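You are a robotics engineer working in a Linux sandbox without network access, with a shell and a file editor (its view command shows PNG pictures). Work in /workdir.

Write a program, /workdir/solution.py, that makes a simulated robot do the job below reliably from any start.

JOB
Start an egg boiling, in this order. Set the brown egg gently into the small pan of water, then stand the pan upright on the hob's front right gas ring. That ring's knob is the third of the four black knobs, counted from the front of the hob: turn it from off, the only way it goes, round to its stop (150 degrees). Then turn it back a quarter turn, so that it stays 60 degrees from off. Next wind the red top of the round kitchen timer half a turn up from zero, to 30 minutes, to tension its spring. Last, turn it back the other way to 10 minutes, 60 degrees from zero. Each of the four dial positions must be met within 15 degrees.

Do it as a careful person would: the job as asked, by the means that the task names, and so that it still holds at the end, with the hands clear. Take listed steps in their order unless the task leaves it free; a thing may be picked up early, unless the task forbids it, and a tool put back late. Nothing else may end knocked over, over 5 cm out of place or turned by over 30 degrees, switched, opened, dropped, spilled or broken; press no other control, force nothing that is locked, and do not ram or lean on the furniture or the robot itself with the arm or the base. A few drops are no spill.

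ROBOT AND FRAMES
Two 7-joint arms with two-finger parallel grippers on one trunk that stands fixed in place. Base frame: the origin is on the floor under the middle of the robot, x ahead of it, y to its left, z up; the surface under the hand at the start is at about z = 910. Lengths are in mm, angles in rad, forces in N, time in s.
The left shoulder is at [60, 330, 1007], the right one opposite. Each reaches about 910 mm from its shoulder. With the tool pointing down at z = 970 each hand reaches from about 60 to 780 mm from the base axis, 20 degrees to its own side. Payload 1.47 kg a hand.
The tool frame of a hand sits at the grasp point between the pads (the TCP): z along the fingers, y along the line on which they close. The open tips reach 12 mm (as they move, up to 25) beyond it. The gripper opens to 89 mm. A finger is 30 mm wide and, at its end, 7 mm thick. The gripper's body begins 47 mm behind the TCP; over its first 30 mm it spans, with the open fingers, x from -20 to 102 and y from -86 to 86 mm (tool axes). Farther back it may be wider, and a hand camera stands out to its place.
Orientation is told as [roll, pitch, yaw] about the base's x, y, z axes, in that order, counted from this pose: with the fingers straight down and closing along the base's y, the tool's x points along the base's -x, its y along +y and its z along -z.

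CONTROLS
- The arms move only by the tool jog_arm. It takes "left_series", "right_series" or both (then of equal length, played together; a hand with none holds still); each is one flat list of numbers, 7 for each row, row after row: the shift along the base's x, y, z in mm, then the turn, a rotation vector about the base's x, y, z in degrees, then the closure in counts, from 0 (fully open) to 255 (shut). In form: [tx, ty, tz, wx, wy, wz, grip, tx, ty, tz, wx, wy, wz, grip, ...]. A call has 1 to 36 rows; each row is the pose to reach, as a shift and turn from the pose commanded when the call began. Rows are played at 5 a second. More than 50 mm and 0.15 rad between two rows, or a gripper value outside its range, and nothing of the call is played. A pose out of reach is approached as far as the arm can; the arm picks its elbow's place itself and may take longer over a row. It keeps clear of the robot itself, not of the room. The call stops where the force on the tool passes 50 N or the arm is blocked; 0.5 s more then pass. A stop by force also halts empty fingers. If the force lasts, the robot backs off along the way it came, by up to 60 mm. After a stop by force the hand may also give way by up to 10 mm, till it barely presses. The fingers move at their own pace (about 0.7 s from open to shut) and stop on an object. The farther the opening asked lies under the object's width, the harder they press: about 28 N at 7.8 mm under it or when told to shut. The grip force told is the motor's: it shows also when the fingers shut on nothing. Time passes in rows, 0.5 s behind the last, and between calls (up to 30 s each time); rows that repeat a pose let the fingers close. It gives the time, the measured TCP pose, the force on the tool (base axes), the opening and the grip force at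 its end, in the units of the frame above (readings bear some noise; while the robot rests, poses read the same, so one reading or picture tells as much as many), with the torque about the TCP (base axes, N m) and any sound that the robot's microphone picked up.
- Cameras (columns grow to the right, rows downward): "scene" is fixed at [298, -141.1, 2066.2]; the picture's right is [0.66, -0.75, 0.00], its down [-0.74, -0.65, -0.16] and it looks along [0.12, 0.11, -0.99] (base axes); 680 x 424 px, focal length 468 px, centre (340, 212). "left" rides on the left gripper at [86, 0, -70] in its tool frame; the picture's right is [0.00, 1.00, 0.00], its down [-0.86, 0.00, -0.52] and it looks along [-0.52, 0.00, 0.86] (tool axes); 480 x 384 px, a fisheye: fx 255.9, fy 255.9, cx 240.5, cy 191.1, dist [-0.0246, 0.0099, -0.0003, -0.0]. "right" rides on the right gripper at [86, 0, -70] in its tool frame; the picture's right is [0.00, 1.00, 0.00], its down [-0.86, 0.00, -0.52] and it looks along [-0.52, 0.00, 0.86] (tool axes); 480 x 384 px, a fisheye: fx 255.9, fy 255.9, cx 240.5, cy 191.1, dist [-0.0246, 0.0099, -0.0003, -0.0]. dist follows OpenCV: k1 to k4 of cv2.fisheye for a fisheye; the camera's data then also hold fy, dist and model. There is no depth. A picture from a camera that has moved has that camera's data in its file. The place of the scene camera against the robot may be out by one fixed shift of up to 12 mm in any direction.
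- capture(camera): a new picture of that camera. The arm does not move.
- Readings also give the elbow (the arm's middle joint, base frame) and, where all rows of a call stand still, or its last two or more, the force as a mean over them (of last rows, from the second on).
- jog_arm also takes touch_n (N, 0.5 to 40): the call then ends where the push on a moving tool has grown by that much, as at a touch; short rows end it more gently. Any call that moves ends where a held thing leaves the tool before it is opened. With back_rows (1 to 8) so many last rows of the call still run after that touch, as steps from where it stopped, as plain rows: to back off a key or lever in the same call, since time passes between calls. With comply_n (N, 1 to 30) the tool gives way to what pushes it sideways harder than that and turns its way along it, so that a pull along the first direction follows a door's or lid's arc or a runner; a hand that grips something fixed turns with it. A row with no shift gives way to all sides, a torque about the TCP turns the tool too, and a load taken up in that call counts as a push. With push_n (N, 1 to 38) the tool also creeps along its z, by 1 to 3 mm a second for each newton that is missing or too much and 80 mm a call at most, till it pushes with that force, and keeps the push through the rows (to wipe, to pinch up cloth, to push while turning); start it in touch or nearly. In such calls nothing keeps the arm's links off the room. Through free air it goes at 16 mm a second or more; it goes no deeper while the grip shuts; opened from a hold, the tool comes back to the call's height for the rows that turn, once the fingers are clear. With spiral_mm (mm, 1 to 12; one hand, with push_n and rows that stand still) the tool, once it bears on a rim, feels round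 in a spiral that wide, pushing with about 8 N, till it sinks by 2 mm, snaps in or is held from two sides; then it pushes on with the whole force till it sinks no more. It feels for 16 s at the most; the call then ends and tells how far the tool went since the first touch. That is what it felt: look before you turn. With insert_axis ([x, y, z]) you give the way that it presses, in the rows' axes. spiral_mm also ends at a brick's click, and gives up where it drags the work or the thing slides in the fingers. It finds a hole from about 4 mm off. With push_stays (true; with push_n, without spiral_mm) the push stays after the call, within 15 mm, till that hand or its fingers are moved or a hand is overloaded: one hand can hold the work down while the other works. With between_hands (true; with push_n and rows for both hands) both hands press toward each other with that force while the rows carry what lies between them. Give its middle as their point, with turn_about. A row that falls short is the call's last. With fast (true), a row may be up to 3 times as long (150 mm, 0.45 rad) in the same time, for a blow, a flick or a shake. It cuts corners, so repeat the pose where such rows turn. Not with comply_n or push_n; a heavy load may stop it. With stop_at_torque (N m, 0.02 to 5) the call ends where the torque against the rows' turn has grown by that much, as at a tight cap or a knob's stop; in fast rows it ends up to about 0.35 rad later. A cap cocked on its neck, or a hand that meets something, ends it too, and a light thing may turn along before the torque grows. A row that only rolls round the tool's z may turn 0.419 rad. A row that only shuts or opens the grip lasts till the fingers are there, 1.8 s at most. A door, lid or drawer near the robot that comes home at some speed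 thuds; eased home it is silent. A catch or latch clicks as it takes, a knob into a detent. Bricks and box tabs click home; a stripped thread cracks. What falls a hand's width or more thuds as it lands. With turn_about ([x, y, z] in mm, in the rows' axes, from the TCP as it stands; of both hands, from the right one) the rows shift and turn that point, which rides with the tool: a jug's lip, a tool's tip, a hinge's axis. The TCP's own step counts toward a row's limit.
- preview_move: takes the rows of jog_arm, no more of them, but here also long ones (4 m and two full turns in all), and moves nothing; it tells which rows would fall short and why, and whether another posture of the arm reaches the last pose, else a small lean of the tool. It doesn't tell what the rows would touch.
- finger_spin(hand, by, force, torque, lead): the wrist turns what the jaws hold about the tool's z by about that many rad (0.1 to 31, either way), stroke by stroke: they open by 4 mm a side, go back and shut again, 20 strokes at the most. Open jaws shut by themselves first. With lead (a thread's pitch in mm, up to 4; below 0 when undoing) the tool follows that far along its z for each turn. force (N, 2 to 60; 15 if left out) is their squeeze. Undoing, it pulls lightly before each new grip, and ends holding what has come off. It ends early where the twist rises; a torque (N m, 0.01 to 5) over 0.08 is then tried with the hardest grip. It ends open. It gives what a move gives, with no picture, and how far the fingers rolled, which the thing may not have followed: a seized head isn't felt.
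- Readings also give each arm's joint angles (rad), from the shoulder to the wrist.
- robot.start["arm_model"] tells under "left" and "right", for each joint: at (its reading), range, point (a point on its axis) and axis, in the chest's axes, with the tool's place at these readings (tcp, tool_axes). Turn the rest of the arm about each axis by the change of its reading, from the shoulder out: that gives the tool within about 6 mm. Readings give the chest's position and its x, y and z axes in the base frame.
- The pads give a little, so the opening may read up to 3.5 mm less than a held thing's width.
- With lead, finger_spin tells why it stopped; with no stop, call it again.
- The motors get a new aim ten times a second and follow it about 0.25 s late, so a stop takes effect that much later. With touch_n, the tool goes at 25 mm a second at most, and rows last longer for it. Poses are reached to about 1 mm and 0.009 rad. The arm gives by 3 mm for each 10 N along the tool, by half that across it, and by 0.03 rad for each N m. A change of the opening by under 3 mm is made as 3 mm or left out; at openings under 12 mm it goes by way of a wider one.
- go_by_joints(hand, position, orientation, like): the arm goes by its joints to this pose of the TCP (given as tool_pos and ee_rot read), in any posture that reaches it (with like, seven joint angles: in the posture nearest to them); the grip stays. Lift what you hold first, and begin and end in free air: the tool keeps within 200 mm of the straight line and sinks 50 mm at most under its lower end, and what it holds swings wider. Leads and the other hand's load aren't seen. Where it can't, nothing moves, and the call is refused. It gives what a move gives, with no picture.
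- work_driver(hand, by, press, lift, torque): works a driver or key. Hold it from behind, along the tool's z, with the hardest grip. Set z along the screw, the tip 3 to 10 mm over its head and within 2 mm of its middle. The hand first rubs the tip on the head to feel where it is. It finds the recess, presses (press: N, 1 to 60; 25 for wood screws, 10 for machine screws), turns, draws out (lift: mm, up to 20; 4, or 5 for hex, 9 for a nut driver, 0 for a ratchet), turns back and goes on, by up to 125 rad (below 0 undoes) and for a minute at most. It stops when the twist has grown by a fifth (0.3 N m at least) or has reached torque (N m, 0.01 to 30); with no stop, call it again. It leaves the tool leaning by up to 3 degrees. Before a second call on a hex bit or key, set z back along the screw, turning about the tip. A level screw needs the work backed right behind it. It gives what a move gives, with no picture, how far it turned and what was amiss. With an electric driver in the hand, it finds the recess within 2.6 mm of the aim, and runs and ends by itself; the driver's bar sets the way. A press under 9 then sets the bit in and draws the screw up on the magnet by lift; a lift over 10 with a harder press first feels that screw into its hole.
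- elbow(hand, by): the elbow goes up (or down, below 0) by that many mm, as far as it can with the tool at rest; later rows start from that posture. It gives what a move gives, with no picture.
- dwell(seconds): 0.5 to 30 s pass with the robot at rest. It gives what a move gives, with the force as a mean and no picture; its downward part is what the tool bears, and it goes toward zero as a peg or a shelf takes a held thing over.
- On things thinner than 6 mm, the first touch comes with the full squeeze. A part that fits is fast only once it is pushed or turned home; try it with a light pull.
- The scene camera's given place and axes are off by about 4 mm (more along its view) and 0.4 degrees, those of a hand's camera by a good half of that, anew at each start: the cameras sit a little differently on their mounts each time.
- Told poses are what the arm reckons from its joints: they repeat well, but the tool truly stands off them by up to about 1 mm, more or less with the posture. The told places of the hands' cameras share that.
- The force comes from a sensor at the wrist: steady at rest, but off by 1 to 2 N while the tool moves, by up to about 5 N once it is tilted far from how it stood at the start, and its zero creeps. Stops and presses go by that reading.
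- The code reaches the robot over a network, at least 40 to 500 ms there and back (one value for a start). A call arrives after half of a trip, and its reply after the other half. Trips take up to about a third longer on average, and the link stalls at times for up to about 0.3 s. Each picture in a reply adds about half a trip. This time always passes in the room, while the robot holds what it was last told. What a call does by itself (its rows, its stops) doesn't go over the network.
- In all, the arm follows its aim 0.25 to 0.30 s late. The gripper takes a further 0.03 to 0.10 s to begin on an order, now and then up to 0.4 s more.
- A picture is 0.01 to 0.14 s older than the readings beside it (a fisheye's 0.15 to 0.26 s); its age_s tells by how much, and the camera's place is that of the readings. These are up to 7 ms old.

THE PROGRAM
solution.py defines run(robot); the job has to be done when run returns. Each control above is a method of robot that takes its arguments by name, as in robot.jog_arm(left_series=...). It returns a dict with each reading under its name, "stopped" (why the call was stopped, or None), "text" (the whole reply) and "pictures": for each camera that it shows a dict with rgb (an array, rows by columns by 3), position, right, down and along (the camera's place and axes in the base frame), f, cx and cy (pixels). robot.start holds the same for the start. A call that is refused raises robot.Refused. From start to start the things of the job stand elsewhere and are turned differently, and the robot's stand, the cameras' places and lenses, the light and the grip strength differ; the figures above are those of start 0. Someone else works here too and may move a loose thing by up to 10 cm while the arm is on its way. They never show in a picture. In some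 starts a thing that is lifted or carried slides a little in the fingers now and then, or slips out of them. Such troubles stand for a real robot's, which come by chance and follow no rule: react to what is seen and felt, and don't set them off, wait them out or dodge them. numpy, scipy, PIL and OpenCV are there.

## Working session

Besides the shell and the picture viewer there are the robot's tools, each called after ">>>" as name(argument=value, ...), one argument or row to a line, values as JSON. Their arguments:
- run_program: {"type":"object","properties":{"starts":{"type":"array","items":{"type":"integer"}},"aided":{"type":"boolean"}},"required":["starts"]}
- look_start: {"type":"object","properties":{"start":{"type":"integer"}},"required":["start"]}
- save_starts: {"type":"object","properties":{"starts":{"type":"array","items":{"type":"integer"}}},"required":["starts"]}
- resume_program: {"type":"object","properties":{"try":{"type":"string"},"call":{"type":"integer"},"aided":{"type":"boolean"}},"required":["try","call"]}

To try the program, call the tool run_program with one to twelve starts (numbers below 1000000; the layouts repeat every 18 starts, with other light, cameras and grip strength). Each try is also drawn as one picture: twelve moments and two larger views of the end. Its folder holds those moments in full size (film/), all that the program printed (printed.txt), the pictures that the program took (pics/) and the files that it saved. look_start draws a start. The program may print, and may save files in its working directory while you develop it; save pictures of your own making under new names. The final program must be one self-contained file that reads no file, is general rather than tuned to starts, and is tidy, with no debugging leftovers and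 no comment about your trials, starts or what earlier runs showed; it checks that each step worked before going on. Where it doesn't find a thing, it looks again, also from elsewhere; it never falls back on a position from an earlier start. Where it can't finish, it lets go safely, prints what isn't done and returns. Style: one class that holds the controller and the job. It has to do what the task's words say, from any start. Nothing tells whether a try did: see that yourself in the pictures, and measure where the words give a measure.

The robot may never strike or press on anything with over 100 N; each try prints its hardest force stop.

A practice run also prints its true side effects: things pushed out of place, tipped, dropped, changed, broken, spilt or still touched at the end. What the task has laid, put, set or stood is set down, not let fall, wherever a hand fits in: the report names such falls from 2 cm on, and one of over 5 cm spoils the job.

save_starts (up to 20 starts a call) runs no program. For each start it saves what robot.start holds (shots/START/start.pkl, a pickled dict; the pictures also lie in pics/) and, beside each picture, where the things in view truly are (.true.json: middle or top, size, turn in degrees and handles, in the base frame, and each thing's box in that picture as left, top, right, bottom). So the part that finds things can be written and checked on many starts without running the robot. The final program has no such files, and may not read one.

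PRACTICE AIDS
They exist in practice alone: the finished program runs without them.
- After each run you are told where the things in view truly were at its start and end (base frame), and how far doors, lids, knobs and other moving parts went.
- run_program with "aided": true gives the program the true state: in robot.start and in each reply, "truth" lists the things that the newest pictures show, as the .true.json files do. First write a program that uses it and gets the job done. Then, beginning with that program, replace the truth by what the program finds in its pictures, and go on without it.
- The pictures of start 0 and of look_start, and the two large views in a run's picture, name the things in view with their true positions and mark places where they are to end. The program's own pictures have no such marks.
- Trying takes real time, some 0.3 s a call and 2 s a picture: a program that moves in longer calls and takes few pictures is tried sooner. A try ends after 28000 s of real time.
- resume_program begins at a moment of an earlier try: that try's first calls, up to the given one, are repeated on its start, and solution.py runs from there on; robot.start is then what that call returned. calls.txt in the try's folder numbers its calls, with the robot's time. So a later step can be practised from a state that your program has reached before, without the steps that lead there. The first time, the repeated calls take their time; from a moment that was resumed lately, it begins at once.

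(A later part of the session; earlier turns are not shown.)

```bash
cd /workdir; sed -n 420,800p solution.py
```

```text
        return best[1]

    def find_bystanders(self, picture):
        """Posts for what must not be knocked: the kitchen roll and small things such as a cork."""
        posts = []
        for blob in self.brown_blobs(picture, COUNTER + 20):
            _, green, blue = blob["colour"] + 8
            if 8 < blob["axes"][0] < 15 and blob["axes"][1] < 26 and blob["stray"] < 0.12 and green > 1.4 * blue \
                    and self.in_reach(blob["place"]) and all(apart(blob["place"], p) > 25 for p in posts):
                posts.append((*blob["place"], 14, COUNTER + 40))
        view, grid = self.top_view(picture, self.lightness(picture), (760, -100), 220, COUNTER + 12, 3)
        toward = picture["position"][:2] - (760, -100)
        for place, score in self.peaks(self.disc_scores(view, ROLL_FOOT_R / 3, toward), grid, 3, 60):
            offsets = grid - place
            foot = view[(abs(np.linalg.norm(offsets, axis=2) - 65) < 8) & (offsets @ toward > 0)]
            if score > 0.35 and np.mean(abs(foot - np.nanmax(foot)) < 0.2) > 0.5:
                return posts + [(*place, 50, COUNTER + 300), (*place, ROLL_FOOT_R, COUNTER + 14)]
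        return posts

    @staticmethod
    def pan_outline():
        """Short runs of the pan's edges, from the rim's middle with the handle along x.

        Gives their points, their outward normals and their weights: the rim with its pouring
        lip, then the steel neck and the sides of the handle.
        """
        runs = []
        for first in range(15, 345, 15):
            angles = first + np.arange(0.0, 18, 3)
            lip = 9.5 * np.clip(1 - abs(angles - 270) / 34, 0, None) ** 1.5
            runs.append([(*((RIM_R + bulge) * heading(a)), 0) for a, bulge in zip(angles, lip)])
        for side in (-1, 1):
            stretches = [np.linspace(72, 86, 6)] + [np.linspace(r, r + 20, 6) for r in (90, 110, 130, 150)]
            runs += [[(r, side * np.interp(r, (87, 89, 140), (8.5, 11, 13.5)), 5 + (max(r, 87) - 160) / 4)
                      for r in stretch[::-side]] for stretch in stretches]
        runs.append([(88, y, -6) for y in np.linspace(-6, 6, 6)])
        runs = np.array(runs)
        normals = np.cross(np.diff(runs, axis=1), (0, 0, 1))
        weights = np.array([1.0] * 22 + [2, 0.7, 0.7, 0.7, 0.7] * 2 + [2])
        return (runs[:, 1:] + runs[:, :-1]) / 2, normals / np.linalg.norm(normals, axis=2)[..., None], weights

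    def pan_scores(self, picture, light, poses, pace):
        """How well the pan's edges show at each pose (x, y, z of the rim's middle, handle's direction)."""
        points, normals, weights = self.pan_outline()
        turns = Rotation.from_euler("z", poses[:, 3], degrees=True).as_matrix()
        pace = max(pace, 1.2 * np.linalg.norm(poses[0, :3] - picture["position"]) / picture["f"])
        patches = points[:, :, None] + normals[:, :, None] * pace * np.arange(-1.5, 2)[:, None]
        seen = self.sample(picture, light, patches.reshape(-1, 3) @ turns.transpose(0, 2, 1) + poses[:, None, :3])
        seen = seen.reshape(len(poses), *patches.shape[:3])
        across = (np.diff(seen, axis=3) ** 2).mean(axis=2) @ (0.25, 0.5, 0.25)
        along = (np.diff(seen, axis=2) ** 2).mean(axis=(2, 3)) * 1.5 * (pace / 3.5) ** 2
        edge = (across - along) / (across + along + 0.006)
        lighter = np.tanh((seen[..., :2] - seen[..., 2:]).mean(axis=(2, 3)) / 0.3)
        runs = np.where(weights < 1, edge, 0.7 * edge + 0.3 * np.maximum(lighter, 0))
        return np.nan_to_num(runs) @ weights / np.maximum(np.isfinite(runs) @ weights, 0.7 * weights.sum())

    def fit_pan(self, picture, light, pose, *searches):
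        """Improves a pose of the pan by these grid searches and two finer ones; gives its score too."""
        three, five = np.linspace(-1, 1, 3), np.linspace(-1, 1, 5)
        score = 0.0
        for pace, *search in (*searches, (1.8, 2 * five, 2 * five, 3 * three, 2 * three),
                              (1.2, three, three, 1.5 * three, 2 * five)):
            poses = pose + np.stack(np.meshgrid(*search), -1).reshape(-1, 4)
            scores = self.pan_scores(picture, light, poses, pace)
            pose, score = poses[np.argmax(scores)], scores.max()
        return score, pose

    def find_held_pan(self, picture, expected):
        """The pose of the pan in the hand, or None; a sag from the pose expected has to show clearly."""
        light, shifts = self.lightness(picture), np.arange(-12, 13, 3)
        fits = [self.fit_pan(picture, light, expected - (0, 0, sag, 0), (2.5, shifts, shifts, 0, (-3, 0, 3)))
                for sag in range(0, 29, 7)]
        score, pose = max(fits, key=lambda fit: fit[0] - 0.006 * abs(expected[2] - fit[1][2]))
        return pose if score > 0.4 else None

    def find_pan(self, picture, rim_z, near=None):
        """The pan's middle and the direction of its handle, or None."""
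        def possible(pose):
            behind = self.at_height(picture, pose[:3] - picture["position"], COUNTER + 12)
            return self.in_reach(pose, near) and all(apart(behind, p) > 45 for p in self.bystanders if p[2] > 40)

        light = self.lightness(picture)
        middle, half = ((520, -170), 380) if near is None else (near, 210)
        view, grid = self.top_view(picture, light, middle, half, rim_z, 2)
        shifts, all_round = np.linspace(-4, 4, 5), np.arange(-180, 180, 2)
        searches = [(2.5, 0, 0, 0, all_round), (2.5, shifts, shifts, 1.5 * shifts, 0), (2, 0, 0, 0, all_round)]
        fits = [self.fit_pan(picture, light, np.array([*place, rim_z, 0]), *searches)
                for place, _ in self.peaks(self.disc_scores(view, RIM_R / 2), grid, 6, 15)]
        if near is not None:
            fits.append(self.fit_pan(picture, light, np.array([*near, rim_z, self.handle]), searches[1]))
        score, pose = max(fits, key=lambda fit: fit[0] * possible(fit[1]))
        if score < 0.4 or not possible(pose):
            return None
        return self.at_height(picture, pose[:3] - picture["position"], rim_z)[:2], wrap(pose[3])

    def egg_is_in_pan(self, picture):
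        """Whether the egg lies in the pan; notes also whether dark cracks run over its shell."""
        z = self.pan_base + 5 + EGG_SHORT
        if not (egg := self.find_egg(picture, self.pan, 45, z)):
            return False
        shell = np.nan_to_num(self.top_view(picture, self.lightness(picture), egg[0], 12, z, 0.5)[0])
        cracks = np.percentile(ndimage.grey_closing(shell, 11) - shell, 97)
        self.egg_cracked = cracks > 0.18
        return True

    def stub_scores(self, picture, shape, middle, half, cell):
        """How well a dark round stub on the hob stands at each place: its top's far edge and its foot's near one."""
        light, away, scores = self.lightness(picture), middle - picture["position"][:2], 0
        for (radius, z), side in zip(shape, (away, -away)):
            view, grid = self.top_view(picture, light, middle, half, z, cell)
            scores = scores - self.disc_scores(view, radius / cell, side) / 2
        return scores, grid

    def find_knobs(self, picture):
        """The row of four knobs, from the front of the hob to its back, or None."""
        scores, grid = self.stub_scores(picture, KNOB_SHAPE, np.array([540, 120]), 260, 2)
        row = np.array([np.roll(scores, -round(k * KNOB_PITCH / 2), axis=0) for k in range(4)])
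        first, score = self.peaks((row.min(axis=0) + row.mean(axis=0)) / 2, grid, 1, 0)[0]
        return first + np.outer(np.arange(4), (KNOB_PITCH, 0)) if score > 0.25 else None

    def find_stub(self, picture, shape, near, cell):
        """The middle of a knob or a burner close to a place, or None."""
        scores, grid = self.stub_scores(picture, shape, near, shape[1][0] + 25, cell)
        place, score = self.peaks(scores * (np.linalg.norm(grid - near, axis=2) < 16), grid, 1, 0)[0]
        return place if score > 0.15 else None

    def find_burner(self, picture, near):
        return self.find_stub(picture, BURNER_SHAPE, near, 1.5)

    def find_knob(self, picture, near):
        return self.find_stub(picture, KNOB_SHAPE, near, 1.0)

    def knob_angle(self, picture, knob):
        """How far the knob's orange line is turned clockwise from straight back, or None."""
        rgb = picture["rgb"].astype(np.float32)
        orange = np.log((rgb[..., 0] + 25) / (rgb[..., 1] + 25)) * (rgb[..., 0] - rgb[..., 2])
        view, grid = self.top_view(picture, orange, knob, 17, KNOB_Z, 0.3)
        view = cv2.GaussianBlur(np.nan_to_num(view), (0, 0), 1.5) * (np.linalg.norm(grid - knob, axis=2) < 17)
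        top = view[np.linalg.norm(grid - knob, axis=2) < 11].max()
        _, labels = cv2.connectedComponents((view > 0.35 * top).astype(np.uint8))
        line = grid[labels == labels[view == top][0]] - knob
        if top < 6 or len(line) < 40:
            return None
        spread, axes = np.linalg.eigh(np.cov(line.T))
        if spread[1] < 3 * spread[0]:
            return None
        return wrap(-bearing(axes[:, 1] * np.sign(axes[:, 1] @ line.mean(axis=0))) - 90) + 90

    def unrolled(self, picture, image, timer, heights):
        """The image along the side of the timer that faces the camera, averaged over these heights."""
        angles = bearing(picture["position"][:2] - timer) + np.arange(-58, 58.1, 0.5)
        ring = timer + TIMER_R * heading(angles).T
        points = np.array([np.column_stack([ring, np.full(len(ring), z)]) for z in heights])
        return angles, np.nan_to_num(self.sample(picture, image, points).mean(axis=0))

    def find_index(self, picture, timer):
        """The direction of the red mark on the timer's black foot, or None."""
        angles, red = self.unrolled(picture, self.redness(picture, 0.5), timer, COUNTER + np.arange(25, 32))
        ridge = np.minimum(red[16:-16] - red[:-32], red[16:-16] - red[32:])
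        best = np.argmax(ridge)
        if ridge[best] < 0.15:
            return None
        weights = np.maximum(ridge - ridge[best] / 2, 0) * (abs(np.arange(len(ridge)) - best) < 12)
        return np.average(angles[16:-16], weights=weights)

    def find_numerals(self, picture, timer):
        """The direction of one of the scale's numerals, which stand 60 degrees apart; or None."""
        angles, light = self.unrolled(picture, self.lightness(picture), timer, COUNTER + np.arange(45, 48.6, 0.5))
        ink = ndimage.grey_closing(light, 45) - light
        ink *= np.cos(np.radians(angles - angles.mean())) ** 2 * (abs(angles - angles.mean()) < 48)
        wave = np.sum(ink * np.exp(6j * np.radians(angles)))
        if abs(wave) < max(1.0, 0.45 * ink.sum()) or abs(angles[np.argmax(ink)] - angles.mean()) > 41:
            return None
        return np.degrees(np.angle(wave)) / 6

    # ------------------------------------------------------------------ looking about

    def look(self, hand):
        return self.robot.capture(camera=hand)["pictures"][hand]

    def survey_hob(self):
        for place, yaw in HOB_VIEWS:
            self.travel("left", place, yaw)
            picture = self.look("left")
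            knobs = self.find_knobs(picture)
            ring = None if knobs is None else self.find_burner(picture, knobs.mean(axis=0) + RING_FROM_KNOBS)
            if ring is not None:
                self.knob, self.ring = knobs[2], ring
                self.park("left")
                return
        raise RuntimeError("the hob's knobs and ring are not to be seen")

    def survey_counter(self, *needed, first=0):
        """Looks over the counter from one place after another; gives the needed things it didn't see."""
        self.opening["right"] = OPEN
        missing = set(needed)
        for view in COUNTER_VIEWS[first:] + COUNTER_VIEWS[:first]:
            self.travel("right", *view)
            picture = self.look("right")
            self.bystanders += [post for post in self.find_bystanders(picture)
                                if all(apart(post, known) > 30 for known in self.bystanders)
                                and (self.pan is None or apart(post, self.pan) > RIM_R)]
            if (timer := self.find_timer(picture)) is not None:
                self.timer = timer
                missing.discard("timer")
            if "pan" in missing and (pan := self.find_pan(picture, RIM_Z)):
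                (self.pan, self.handle), self.pan_base = pan, COUNTER
                missing.discard("pan")
            if "egg" in missing and (egg := self.find_egg(picture)):
                self.egg, self.egg_axis = egg
                missing.discard("egg")
            if not missing:
                break
        return missing

    def look_into_pan(self):
        """Brings the pan's place up to date from straight above; tells whether the egg lies in it."""
        self.opening["right"] = OPEN
        for attempt in range(5):
            expected, back = self.pan, SHOULDER["right"] - self.pan
            yaw = bearing(back) % 360 - 360
            spot = expected + max(40, np.linalg.norm(back) - 600) * heading(yaw)
            self.travel("right", (*spot, TRAVEL_Z + 42), yaw, HANDLE_LEAN)
            picture = self.look("right")
            if pan := self.find_pan(picture, self.pan_base + PAN_HEIGHT, expected):
                self.pan, self.handle = pan
                if apart(self.pan, expected) < 35:
                    return self.egg_is_in_pan(picture)
            elif self.survey_counter("pan", first=attempt):
                break
        raise RuntimeError("the pan is not to be seen")

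    # ------------------------------------------------------------------ the egg

    def egg_span(self, yaw):
        """The egg's width between fingers that close at this yaw."""
        return 2 * np.hypot(*(heading(yaw - self.egg_axis) * (EGG_SHORT, EGG_LONG)))

    def egg_grasp(self):
        """Yaw and opening of the best grasp: across the egg, as far as its neighbours allow."""
        posts, now = self.posts("egg"), self.pose("right")[1]
        options = []
        for yaw in YAWS["right"]:
            for spare in (20, 13):
                opening = self.egg_span(yaw) + spare
                room = self.room((*self.egg, EGG_GRIP_Z), yaw, opening, posts)
                merit = min(room, 14) - abs(wrap(yaw - self.egg_axis, 180)) / 8 + spare / 4 - abs(yaw - now) / 100
                options.append((merit, yaw, opening))
        return max(options)[1:]

    def pick_egg(self):
        """Takes the egg; tells whether the fingers hold it."""
        for _ in range(6):
            yaw, opening = self.egg_grasp()
            if self.room((*self.egg, EGG_GRIP_Z), yaw, opening, self.handle_posts()) < 4:
                self.swing_pan()
                continue
            self.opening["right"] = opening
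            self.travel("right", (*self.egg, TRAVEL_Z), yaw)
            expected, picture = self.egg, self.look("right")
            if not (egg := self.find_egg(picture, expected)):
                return False
            self.egg, self.egg_axis = egg
            if (timer := self.find_timer(picture, self.timer)) is not None:
                self.timer = timer
            if apart(self.egg, expected) < 12 and abs(self.egg_grasp()[0] - yaw) <= 15:
                break
        else:
            return False
        yaw, opening = self.egg_grasp()
        self.opening["right"] = opening
        self.must_go("right", (*self.egg, TRAVEL_Z - 12), yaw)
        self.feel_down("right", EGG_GRIP_Z, touch=4, step=5)
        egg = self.find_egg(self.look("right"), self.egg)
        if self.pose("right")[0][2] < EGG_GRIP_Z + 5 and (not egg or apart(egg[0], self.egg) < 14):
            self.fingers("right", self.egg_span(yaw) - 6)
            if self.state["right_gripper_force"] < 12:
                self.fingers("right", self.width("right") - 5)
            self.held = "egg"
            if self.still_held():
                return True
        self.fingers("right", opening)
        self.rise("right", TRAVEL_Z, pace=0.5)
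        return False

    def still_held(self):
        """Whether the right hand's fingers still press on the egg or on the pan's handle."""
        narrowest = 2 * EGG_SHORT - 9 if self.held == "egg" else 14
        if not self.width("right") > max(narrowest, self.opening["right"] + 1.2):
            self.held = None
        return self.held is not None

    def carry(self, place, yaw=None, pace=0.6):
        """Moves what the right hand holds; tells whether it is still there."""
        arrived = self.go("right", place, yaw, pace=pace)
        if self.still_held() and not arrived:
            arrived = self.go("right", place, yaw, pace=pace / 2)
        if self.still_held() and not arrived:
            raise RuntimeError(f"the {self.held} can't be carried to {np.round(place)}")
        return self.held is not None

    def carry_low(self, spot, yaw, load):
        """Carries a load close over the counter, where a slip does least harm; tells whether it is still there."""
        start, yaw0, _ = self.pose("right")
        way = self.low_way((*start[:2], yaw0), (*spot, yaw), load)
        if abs(way[0, 2] - start[2]) > 5 and not self.carry(way[0, :3], pace=0.4):
            return False
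        length = np.linalg.norm(np.diff(way[:, :3], axis=0), axis=1).sum()
        shares = eased(max(length / 18, abs(yaw - yaw0) / 3.2, np.ptp(way[:, 2]) / 14))
        poses = np.column_stack([np.interp(shares, np.linspace(0, 1, len(way)), column) for column in way.T])
        arrived = self.play("right", self.rows_through("right", poses)) and apart(self.pose("right")[0], spot) < 8
        if arrived or not self.still_held():
            return self.still_held()
        return self.carry((*self.pose("right")[0][:2], TRAVEL_Z), pace=0.4) and self.carry((*spot, TRAVEL_Z), yaw)

    def find_pan_past_egg(self):
        """Looks for the pan under the held egg, and failing that from before and behind; gives its place."""
        place, yaw, _ = self.pose("right")
        for aside in (0, 100, -90):
            if aside and not self.carry((*(place[:2] + aside * heading(yaw)), TRAVEL_Z)):
                break
            if pan := self.find_pan(self.look("right"), RIM_Z, self.pan):
                return pan[0]
        return None

    def carry_egg(self):
        """Takes the held egg over the rim and down into the pan; failing that, back to where it lay."""
        start, yaw0, _ = self.pose("right")
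        load = (0, EGG_LONG, start[2] - COUNTER)
        self.egg = None
        if not self.carry(start + (0, 0, COUNTER_GAP["egg"]), pace=0.2):
            return
        for _ in range(6):
            posts, now = self.posts("pan"), self.pose("right")[1]
            yaw = max((y for y in YAWS["right"] if abs(y - now) < 110),
                      key=lambda y: min(self.room((*self.pan, EGG_GRIP_Z), y, 55, posts), 20) - abs(y - now) / 25)
            if not self.carry_low(self.pan, yaw, load) or (seen := self.find_pan_past_egg()) is None:
                break
            self.pan, place = seen, self.pose("right")[0]
            if apart(seen, place) > 12:
                continue
            if apart(seen, place) > 4 and not self.carry((*seen, place[2])):
                return
            self.feel_down("right", EGG_GRIP_Z + 24, touch=4, step=5)
            if not self.still_held() or self.pose("right")[0][2] < EGG_GRIP_Z + 32 or not self.carry(place):
                return
        if self.held:
            self.carry_low(start[:2], np.clip(yaw0, yaw - 110, yaw + 110), load)

    def egg_into_pan(self):
        for attempt in range(7):
            missing = self.survey_counter("egg", "pan", "timer", first=attempt // 2)
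            if "pan" in missing:
                raise RuntimeError("the pan is not to be seen")
            if self.look_into_pan():
                break
            if "egg" in missing:
                raise RuntimeError("the egg is not to be seen")
            if self.pick_egg():
                self.carry_egg()
                self.let_go("right")
                if self.look_into_pan():
                    break
        else:
            raise RuntimeError("the egg can't be set into the pan")
        self.egg = None

    # ------------------------------------------------------------------ the pan

    def handle_yaw(self, handle):
        return (handle + 300) % 360 - 300

    def over_handle(self, radius, flip, pitch):
        """Hovers over the handle where a fresh picture shows it; tells whether the pan stood still."""
        spot = self.pan + radius * heading(self.handle)
        yaw = self.handle_yaw(self.handle + flip)
        self.opening["right"] = OPEN if flip else 52
        self.travel("right", (*(spot - 70 * bool(flip) * heading(self.handle)), self.pan_base + 140), yaw, pitch)
        if not (pan := self.find_pan(self.look("right"), self.pan_base + PAN_HEIGHT, self.pan)):
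            return False
        self.pan, self.handle = pan
```

```bash
cd /workdir; sed -n 800,1220p solution.py
```

```text
        self.pan, self.handle = pan
        seen = self.pan + radius * heading(self.handle)
        if apart(seen, spot) > 15:
            return False
        self.opening["right"] = 52
        self.must_go("right", (*seen, self.pan_base + 130), yaw + wrap(self.handle + flip - yaw), pitch)
        return True

    def handle_is_handy(self, handle):
        """Whether the leaning grasp that carries the pan fits with the handle pointing this way."""
        yaw = self.handle_yaw(handle)
        spot = self.pan + HANDLE_GRIP_R * heading(handle)
        wrist = spot + 125 * heading(handle)
        return -215 < yaw < -55 and apart(wrist, SHOULDER["right"]) < 640 and \
            self.room((*spot, self.pan_base + 52), yaw, 52, self.posts("pan", "handle"), HANDLE_LEAN) > 8

    def swing_pan(self):
        """Turns the pan where it stands so that its handle is easy to take and out of the egg's way."""
        def merit(goal):
            room = min(self.room((*(self.pan + 115 * heading(a)), COUNTER + 66), a + flip, 30, posts)
                       for a in np.linspace(self.handle, self.handle + wrap(goal - self.handle), 12))
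            egg_gap = 150 if self.egg is None else min(apart(p, self.egg) for p in self.handle_posts(goal))
            return min(room, 12) + 20 * self.handle_is_handy(goal) + min(egg_gap, 120) / 10 - abs(goal + 90) / 30

        posts = self.posts("pan", "handle")
        flip = 180 if -30 < self.handle < 85 else 0
        goal = max(range(-200, -59, 10), key=merit)
        if self.over_handle(115, flip, 0.0):
            self.feel_down("right", COUNTER + 66, touch=4, step=5)
            place, yaw, _ = self.pose("right")
            if place[2] < COUNTER + 72:
                self.fingers("right", 0)
                if self.width("right") > 15:
                    turn = wrap(goal - self.handle)
                    self.twist("right", -turn, 3.5, turn_about=[*map(float, self.pan - place[:2]), 0.0])
                    self.handle = wrap(self.handle + self.pose("right")[1] - yaw)
                self.fingers("right", 52)
            self.rise("right", TRAVEL_Z)
        self.look_into_pan()

    def pick_pan(self):
        """Takes the handle with the hand leaning back, so that the handle's end bears against the palm."""
        if not self.over_handle(HANDLE_GRIP_R, 0, HANDLE_LEAN):
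            return False
        self.feel_down("right", self.pan_base + 70, touch=4, step=5)
        self.tare = self.load("right")
        pan = self.find_pan(self.look("right"), self.pan_base + PAN_HEIGHT, self.pan)
        if pan and apart(pan[0], self.pan) < 12:
            self.set_down("right", self.pan_base + 48, touch=2.5)
            if self.pose("right")[0][2] < self.pan_base + 61:
                self.fingers("right", 0)
                self.held = "pan"
                if self.still_held():
                    return True
        self.fingers("right", 52)
        self.rise("right", self.pan_base + 140, pace=0.5)
        return False

    def held_pan(self):
        """Where the pan's middle is and its handle points if it hangs in the right hand as it was taken."""
        place, yaw, _ = self.pose("right")
        return np.array([*(place[:2] - HANDLE_GRIP_R * heading(yaw)), yaw])

    def pan_in_hand(self, above_base):
        """Where the held pan's middle is seen, and by how much it has sagged since it was taken."""
        expected = np.insert(self.held_pan(), 2, self.pose("right")[0][2] - above_base + PAN_HEIGHT)
        pose = self.find_held_pan(self.look("right"), expected)
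        return (expected[:2], np.inf) if pose is None else (pose[:2], expected[2] - pose[2])

    def pan_can_stand(self):
        """Whether there is room to set the held pan down where it is."""
        (place, yaw, pitch), posts = self.pose("right"), self.posts("pan", "handle")
        return all(apart(self.held_pan(), post) > RIM_R + post[2] - 8 for post in posts) \
            and self.room((*place[:2], COUNTER + 52), yaw, 52, posts, pitch) > 4

    def pan_route(self, load):
        """The tool's stops (x, y, yaw): round what stands about, up to the hob's edge, and over the ring."""
        def tool(pan):
            return np.array([*(pan[:2] + HANDLE_GRIP_R * heading(pan[2])), pan[2]])

        def cost(via):
            total = abs(via[2] - goal[2]) / 10
            for a, b in ((tool(start), tool(via)), (tool(via), tool(goal))):
                height = self.low_way(a, b, load)[:, 2].mean() - COUNTER - load[2]
                total += (apart(a, b) + abs(a[2] - b[2])) * (height + 5) / 20
            return total

        start = last = self.held_pan()
        for angle in (-145, -135, -125, -115):
            goal = np.array([*self.ring, angle])
            if self.reaches("right", (*tool(goal)[:2], SUPPORT_Z + load[2] + TOP_GAP), angle, HANDLE_LEAN):
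                break
        edge = self.ring[1] - HOB_EDGE - RIM_R - SIDE_GAP
        stops = []
        if start[1] < edge - 80:
            vias = product(self.ring[0] + np.arange(75 - COUNTER_EDGE, 180, 20),
                           np.linspace(start[1], edge - 65, 5)[1:], np.linspace(start[2], goal[2], 3))
            stops.append(last := min(map(np.array, vias), key=cost))
        for y in (edge - 70, edge) if last[1] < edge - 100 else (edge,):
            stops.append(last + (goal - last) * max(y - last[1], 0) / max(goal[1] - last[1], 1))
        return [tool(stop) for stop in (*stops, goal)]

    def carry_pan(self, patient):
        """Lifts the held pan and takes it over the ring; if patient, only while it sits well in the hand."""
        start = self.pose("right")[0]
        above_base = start[2] - self.pan_base
        route = self.pan_route((HANDLE_GRIP_R, RIM_R + 6, above_base))
        if not self.carry(start + (0, 0, COUNTER_GAP["pan"]), pace=0.15):
            return
        for stop in route:
            sag = self.pan_in_hand(above_base)[1]
            if patient and (self.load("right") - self.tare < 4.5 or sag > 9) and self.pan_can_stand():
                return
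            depth = above_base + 1.3 * np.clip(sag, 0, 20)
            if not self.carry_low(stop[:2], stop[2], (HANDLE_GRIP_R, RIM_R + 6, depth)):
                return
        middle = self.pan_in_hand(above_base)[0]
        self.carry(self.pose("right")[0] + (*(self.ring - middle), 0), pace=0.3)

    def pan_onto_ring(self):
        for attempt in range(8):
            if self.pan_base == COUNTER:
                if not self.handle_is_handy(self.handle):
                    self.swing_pan()
                    continue
                self.survey_counter("timer")
            if self.pick_pan():
                self.carry_pan(patient=attempt < 4)
                pan = self.held_pan()
                self.pan, self.handle = pan[:2], pan[2]
                self.pan_base = self.surface_under(self.pan)
                self.let_go("right")
                if self.pan_base == SUPPORT_Z:
                    picture = self.look("right")
                    if pan := self.find_pan(picture, SUPPORT_Z + PAN_HEIGHT, self.pan):
                        self.pan, self.handle = pan
                        if apart(self.pan, self.ring) < 15 and self.egg_is_in_pan(picture):
                            break
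            if not self.look_into_pan():
                self.egg_into_pan()
            elif self.pan_base == SUPPORT_Z and apart(self.pan, self.ring) < 15:
                break
        else:
            raise RuntimeError("the pan can't be stood on the ring")
        self.travel("right", (380, self.ring[1] - 400, TRAVEL_Z + 52), *self.pose("right")[1:])

    def surface_under(self, place):
        return SUPPORT_Z if place[1] > self.ring[1] - 115 else COUNTER

    def let_go(self, hand):
        """Sets down what the hand holds where it is, opens the fingers and lifts them clear."""
        if hand == "right" and self.held == "egg":
            self.set_down(hand, EGG_GRIP_Z - 2, touch=2)
            self.fingers(hand, self.width(hand) + 12)
        else:
            if hand == "right" and self.held == "pan":
                self.set_down(hand, self.surface_under(self.held_pan()) + 46, touch=4)
            if self.opening[hand] < 50:
                self.fingers(hand, max(52, self.width(hand) + 18))
        if hand == "right":
            self.held = None
        self.rise(hand, max(TRAVEL_Z, min(self.pose(hand)[0][2] + 85, TRAVEL_Z + 47)), pace=0.5)

    # ------------------------------------------------------------------ the gas knob

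    def grip_knob(self):
        """Centres the left hand over the knob, by two opposite looks, and takes hold of it."""
        self.opening["left"] = 52
        for attempt in range(3):
            seen = []
            for yaw in (25, 205):
                self.travel("left", (*self.knob, KNOB_Z + 90 + 8 * attempt), yaw)
                seen.append(self.find_knob(self.look("left"), self.knob))
            if any(place is None for place in seen) or apart(*seen) > 14:
                continue
            self.knob = np.mean(seen, axis=0)
            self.must_go("left", (*self.knob, KNOB_Z + 40))
            self.feel_down("left", KNOB_Z + 4, touch=4, step=5)
            if self.pose("left")[0][2] < KNOB_Z + 9:
                self.fingers("left", 2 * KNOB_R - 7)
                if abs(self.width("left") - 2 * KNOB_R) < 5:
                    return
            self.let_go("left")
        raise RuntimeError("the gas knob can't be gripped")

    def read_knob(self):
        """The knob's angle from off: between the fingers, or failing that from above."""
        angle = self.knob_angle(self.look("left"), self.knob)
        if angle is None:
            self.let_go("left")
            angle = self.knob_angle(self.look("left"), self.knob)
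            self.grip_knob()
        if angle is None:
            raise RuntimeError("the gas knob's line is not to be seen")
        return angle

    def turn_knob(self, angle, step, torque):
        """Turns the gripped knob, with a new grip first if the wrist would run out of travel."""
        yaw = self.pose("left")[1] - angle
        if not 10 < yaw < 280:
            opening = self.opening["left"]
            self.fingers("left", 52)
            self.twist("left", yaw - np.clip(yaw, 60, 230), 12)
            self.fingers("left", opening)
        self.twist("left", angle, step, stop_at_torque=torque)

    def set_gas(self):
        self.grip_knob()
        angle = self.read_knob()
        for attempt in range(4):
            if angle < KNOB_STOP - 20:
                self.turn_knob(KNOB_STOP - 14 - angle, 7, 0.6)
            self.turn_knob(26, 1.5, 0.15 + 0.1 * attempt)
            if (angle := self.read_knob()) > KNOB_STOP - 7:
                break
            self.fingers("left", 0)
        else:
            raise RuntimeError("the gas knob doesn't go round to its stop")
        for _ in range(5):
            self.turn_knob(KNOB_SET - angle, 6, 0.6)
            if abs((angle := self.read_knob()) - KNOB_SET) < 4:
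                break
        self.let_go("left")
        last = self.knob_angle(self.look("left"), self.knob)
        self.park("left")
        if abs((angle if last is None else last) - KNOB_SET) > 12:
            raise RuntimeError("the gas knob doesn't stay at its setting")

    # ------------------------------------------------------------------ the timer

    def free_yaws(self, hand):
        """The widest range of yaws through which the hand can turn while it grips the timer."""
        posts, yaws = self.posts("timer"), np.array(YAWS[hand])
        rooms = np.array([self.room((*self.timer, TIMER_GRIP_Z - 5), yaw, 80, posts) for yaw in yaws])
        labels, _ = ndimage.label(rooms >= min(15, np.percentile(rooms, 75)))
        return yaws[labels == np.argmax(np.bincount(labels)[1:]) + 1][[0, -1]]

    def sight_timer(self, hand, yaw):
        """Hovers over the timer, following it if it has been moved, and gives where it is seen."""
        for attempt in range(5):
            self.opening[hand] = 80
            self.travel(hand, (*self.timer, TIMER_TOP + 42), yaw)
            seen = self.find_timer(self.look(hand), self.timer)
            if seen is not None and apart(seen, self.timer) < 10:
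                return seen
            if seen is not None:
                self.timer = seen
            else:
                self.search_timer(hand, attempt)
            yaw = np.clip(yaw, *self.free_yaws(hand))
        raise RuntimeError("the timer is not to be seen")

    def search_timer(self, hand, attempt):
        if hand == "left":
            self.park("left")
        if self.survey_counter("timer", first=attempt % len(COUNTER_VIEWS)):
            raise RuntimeError("the timer is not to be seen")
        if hand == "left":
            self.park("right")

    def centre_over_timer(self, hand, yaw):
        """Puts the tool on the timer's axis; the camera's own error is learnt from looks at two yaws."""
        def turned(angle):
            return attitude(angle).as_matrix()[:2, :2]

        for _ in range(3):
            if self.sight_error is not None:
                self.timer = self.sight_timer(hand, yaw) - turned(self.pose(hand)[1]) @ self.sight_error
                return
            other = max(np.clip((yaw - 170, yaw + 170), *self.free_yaws(hand)), key=lambda y: abs(y - yaw))
            first, yaw1 = self.sight_timer(hand, other), self.pose(hand)[1]
            self.timer, yaw2 = self.sight_timer(hand, yaw), self.pose(hand)[1]
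            error = np.linalg.lstsq(turned(yaw1) - turned(yaw2), first - self.timer, rcond=None)[0]
            if abs(yaw1 - yaw2) > 45 and np.linalg.norm(error) < 7:
                self.sight_error = error
                self.timer = self.timer - turned(yaw2) @ error
                return

    def timer_stroke(self, hand, angle):
        """Grips the timer's top and turns it, pressing down so that its foot stays; gives the angle turned."""
        yaw = self.pose(hand)[1]
        self.fingers(hand, 0)
        if abs(self.width(hand) - 2 * TIMER_R) < 4:
            push = float(np.clip(0.85 * self.state[hand + "_gripper_force"], 12, 26))
            self.hold(hand, 4, push_n=push)
            for _ in range(2):
                sideways = np.array(self.state[hand + "_wrist_force"][:2])
                if np.linalg.norm(sideways) > 2:
                    self.play(hand, [[*(0.3 * sideways), 0, 0, 0, 0]] * 2, push_n=push)
            self.twist(hand, angle, 12, push_n=push)
            self.hold(hand, 3, push_n=2)
        self.fingers(hand, 80)
        return yaw - self.pose(hand)[1]

    def turn_timer(self, hand, angle):
        """Turns the timer's top in strokes as long as there is room for; gives the angle turned."""
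        def next_stroke():
            low, high = self.free_yaws(hand)
            part = np.clip(angle - turned, low - high, high - low)
            return np.clip(self.pose(hand)[1], low + max(part, 0), high + min(part, 0)), part

        turned = 0.0
        self.centre_over_timer(hand, next_stroke()[0])
        self.must_go(hand, (*self.timer, TIMER_TOP + 32), next_stroke()[0])
        self.feel_down(hand, TIMER_GRIP_Z, touch=4, step=5)
        for stroke in range(3 if self.pose(hand)[0][2] < TIMER_GRIP_Z + 3 else 0):
            if stroke and not self.go(hand, (*self.timer, TIMER_GRIP_Z), next_stroke()[0]):
                break
            gained = self.timer_stroke(hand, next_stroke()[1])
            turned += gained
            if abs(gained) < 3 or abs(angle - turned) < 8:
                break
        self.rise(hand, TIMER_TOP + 42)
        return turned

    def view_scale(self, hand, direction):
        """A picture from low beside the timer, from as near to this direction as there is room for."""
        posts, now, options = self.posts("timer"), self.pose(hand)[1], []
        for aside, skew, pitch in product((0, -15, 15, -30, 30, -42, 42), (0, -15, 15, -32, 32), (-15, 0)):
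            yaw = (direction + aside + skew + 180 - YAWS[hand][0]) % 360 + YAWS[hand][0]
            camera = attitude(yaw, pitch).apply(CAMERA_FROM_TOOL)
            place = np.array([*(self.timer + 105 * heading(direction + aside) - camera[:2]), TIMER_TOP + 32])
            wrist = place + attitude(yaw, pitch).apply((0, 0, 247))
            if yaw <= YAWS[hand][-1] and 200 < apart(wrist, SHOULDER[hand]) < 655:
                room = self.room(place, yaw, OPEN, posts, pitch)
                merit = 4 * min(room, 18) - abs(aside) - abs(skew) / 3 - pitch / 2 - abs(yaw - now) / 50
                options.append((merit, room, tuple(place), yaw, pitch))
        if not options or max(options)[1] < 8:
            return None
        self.opening[hand] = OPEN
        self.travel(hand, *max(options)[2:])
        return self.look(hand)

    def find_marks(self, hand, direction):
        """The directions of the red mark and of a numeral, as seen from that side; None for either unseen."""
        for _ in range(3):
            if (picture := self.view_scale(hand, direction)) is None:
                break
            timer = self.find_timer(picture, self.timer)
            if timer is not None and apart(timer, self.timer) < 12:
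                return self.find_index(picture, timer), self.find_numerals(picture, timer)
            self.timer = self.sight_timer(hand, np.clip(self.pose(hand)[1], *self.free_yaws(hand)))
        return None, None

    def read_scale(self, hand, direction):
        """The direction of the red mark on the timer's foot, and the scale's angle there modulo 60 degrees.

        It is viewed from beside the mark, since the scale has no numeral at 30 minutes.
        """
        for offset in (28, -52, 108, -132, 188, -12, 68, -92, 148):
            mark, numeral = self.find_marks(hand, direction + offset)
            if mark is None:
                continue
            for aside in (-28, 28):
                if numeral is None:
                    again, numeral = self.find_marks(hand, mark + aside)
                    mark = mark if again is None else again
            return mark, None if numeral is None else wrap(mark - numeral, 60)
        return None, None

    def study_timer(self):
        """Finds the timer and its mark beforehand, so that it is set promptly once the gas is lit."""
        self.search_timer("right", 0)
        hand = self.timer_hand = min(SHOULDER, key=lambda h: max(apart(self.timer, SHOULDER[h]) - 660, h == "left"))
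        if hand == "left":
            self.park("right")
        self.mark, _ = self.read_scale(hand, 135 if hand == "right" else 185)
        self.centre_over_timer(hand, np.clip(self.pose(hand)[1], *self.free_yaws(hand)))
        self.park(hand)

    def set_timer(self):
        hand, angle, since = self.timer_hand, 0.0, self.state["clock"]
        for goal in (TIMER_WOUND, TIMER_SET + 2):
            for _ in range(6):
                was = self.timer
                turned = self.turn_timer(hand, goal - angle)
                angle = max(angle - TIMER_RUN_DOWN * (self.state["clock"] - since), 0) + turned
                since = self.state["clock"]
                mark, fraction = (None, None) if self.mark is None else self.read_scale(hand, self.mark)
                if mark is not None:
                    angle += wrap(mark - self.mark) * (apart(was, self.timer) < 20)
                    self.mark = mark
                if fraction is not None:
                    angle += wrap(fraction - angle, 60)
                if abs(goal - angle) < 8:
                    break
            else:
                raise RuntimeError(f"the timer stays at {angle / 6:.0f} minutes")
        self.park(hand)

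    # ------------------------------------------------------------------ the job

    def give_up(self):
        for hand in ("right", "left"):
            try:
                self.let_go(hand)
                self.park(hand)
            except (RuntimeError, self.robot.Refused) as trouble:
                print(f"The {hand} hand stays where it is: {trouble}.")

    def run(self):
        steps = [("find the hob", self.survey_hob), ("egg into the pan", self.egg_into_pan),
                 ("pan onto the ring", self.pan_onto_ring), ("find the timer", self.study_timer),
                 ("set the gas knob", self.set_gas), ("set the timer", self.set_timer)]
        for number, (_, step) in enumerate(steps):
            try:
                step()
            except (RuntimeError, self.robot.Refused) as trouble:
                print(f"Stopped: {trouble}. Not done:", ", ".join(name for name, _ in steps[number:]))
                self.give_up()
                return
        if self.egg_cracked:
            print("Not done as asked: the pan is on the ring and both dials are set, but the egg is cracked.")
        else:
            print("Done: the egg is in the pan on the ring, the gas is on and the timer runs.")


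def run(robot):
    EggBoiler(robot).run()
```

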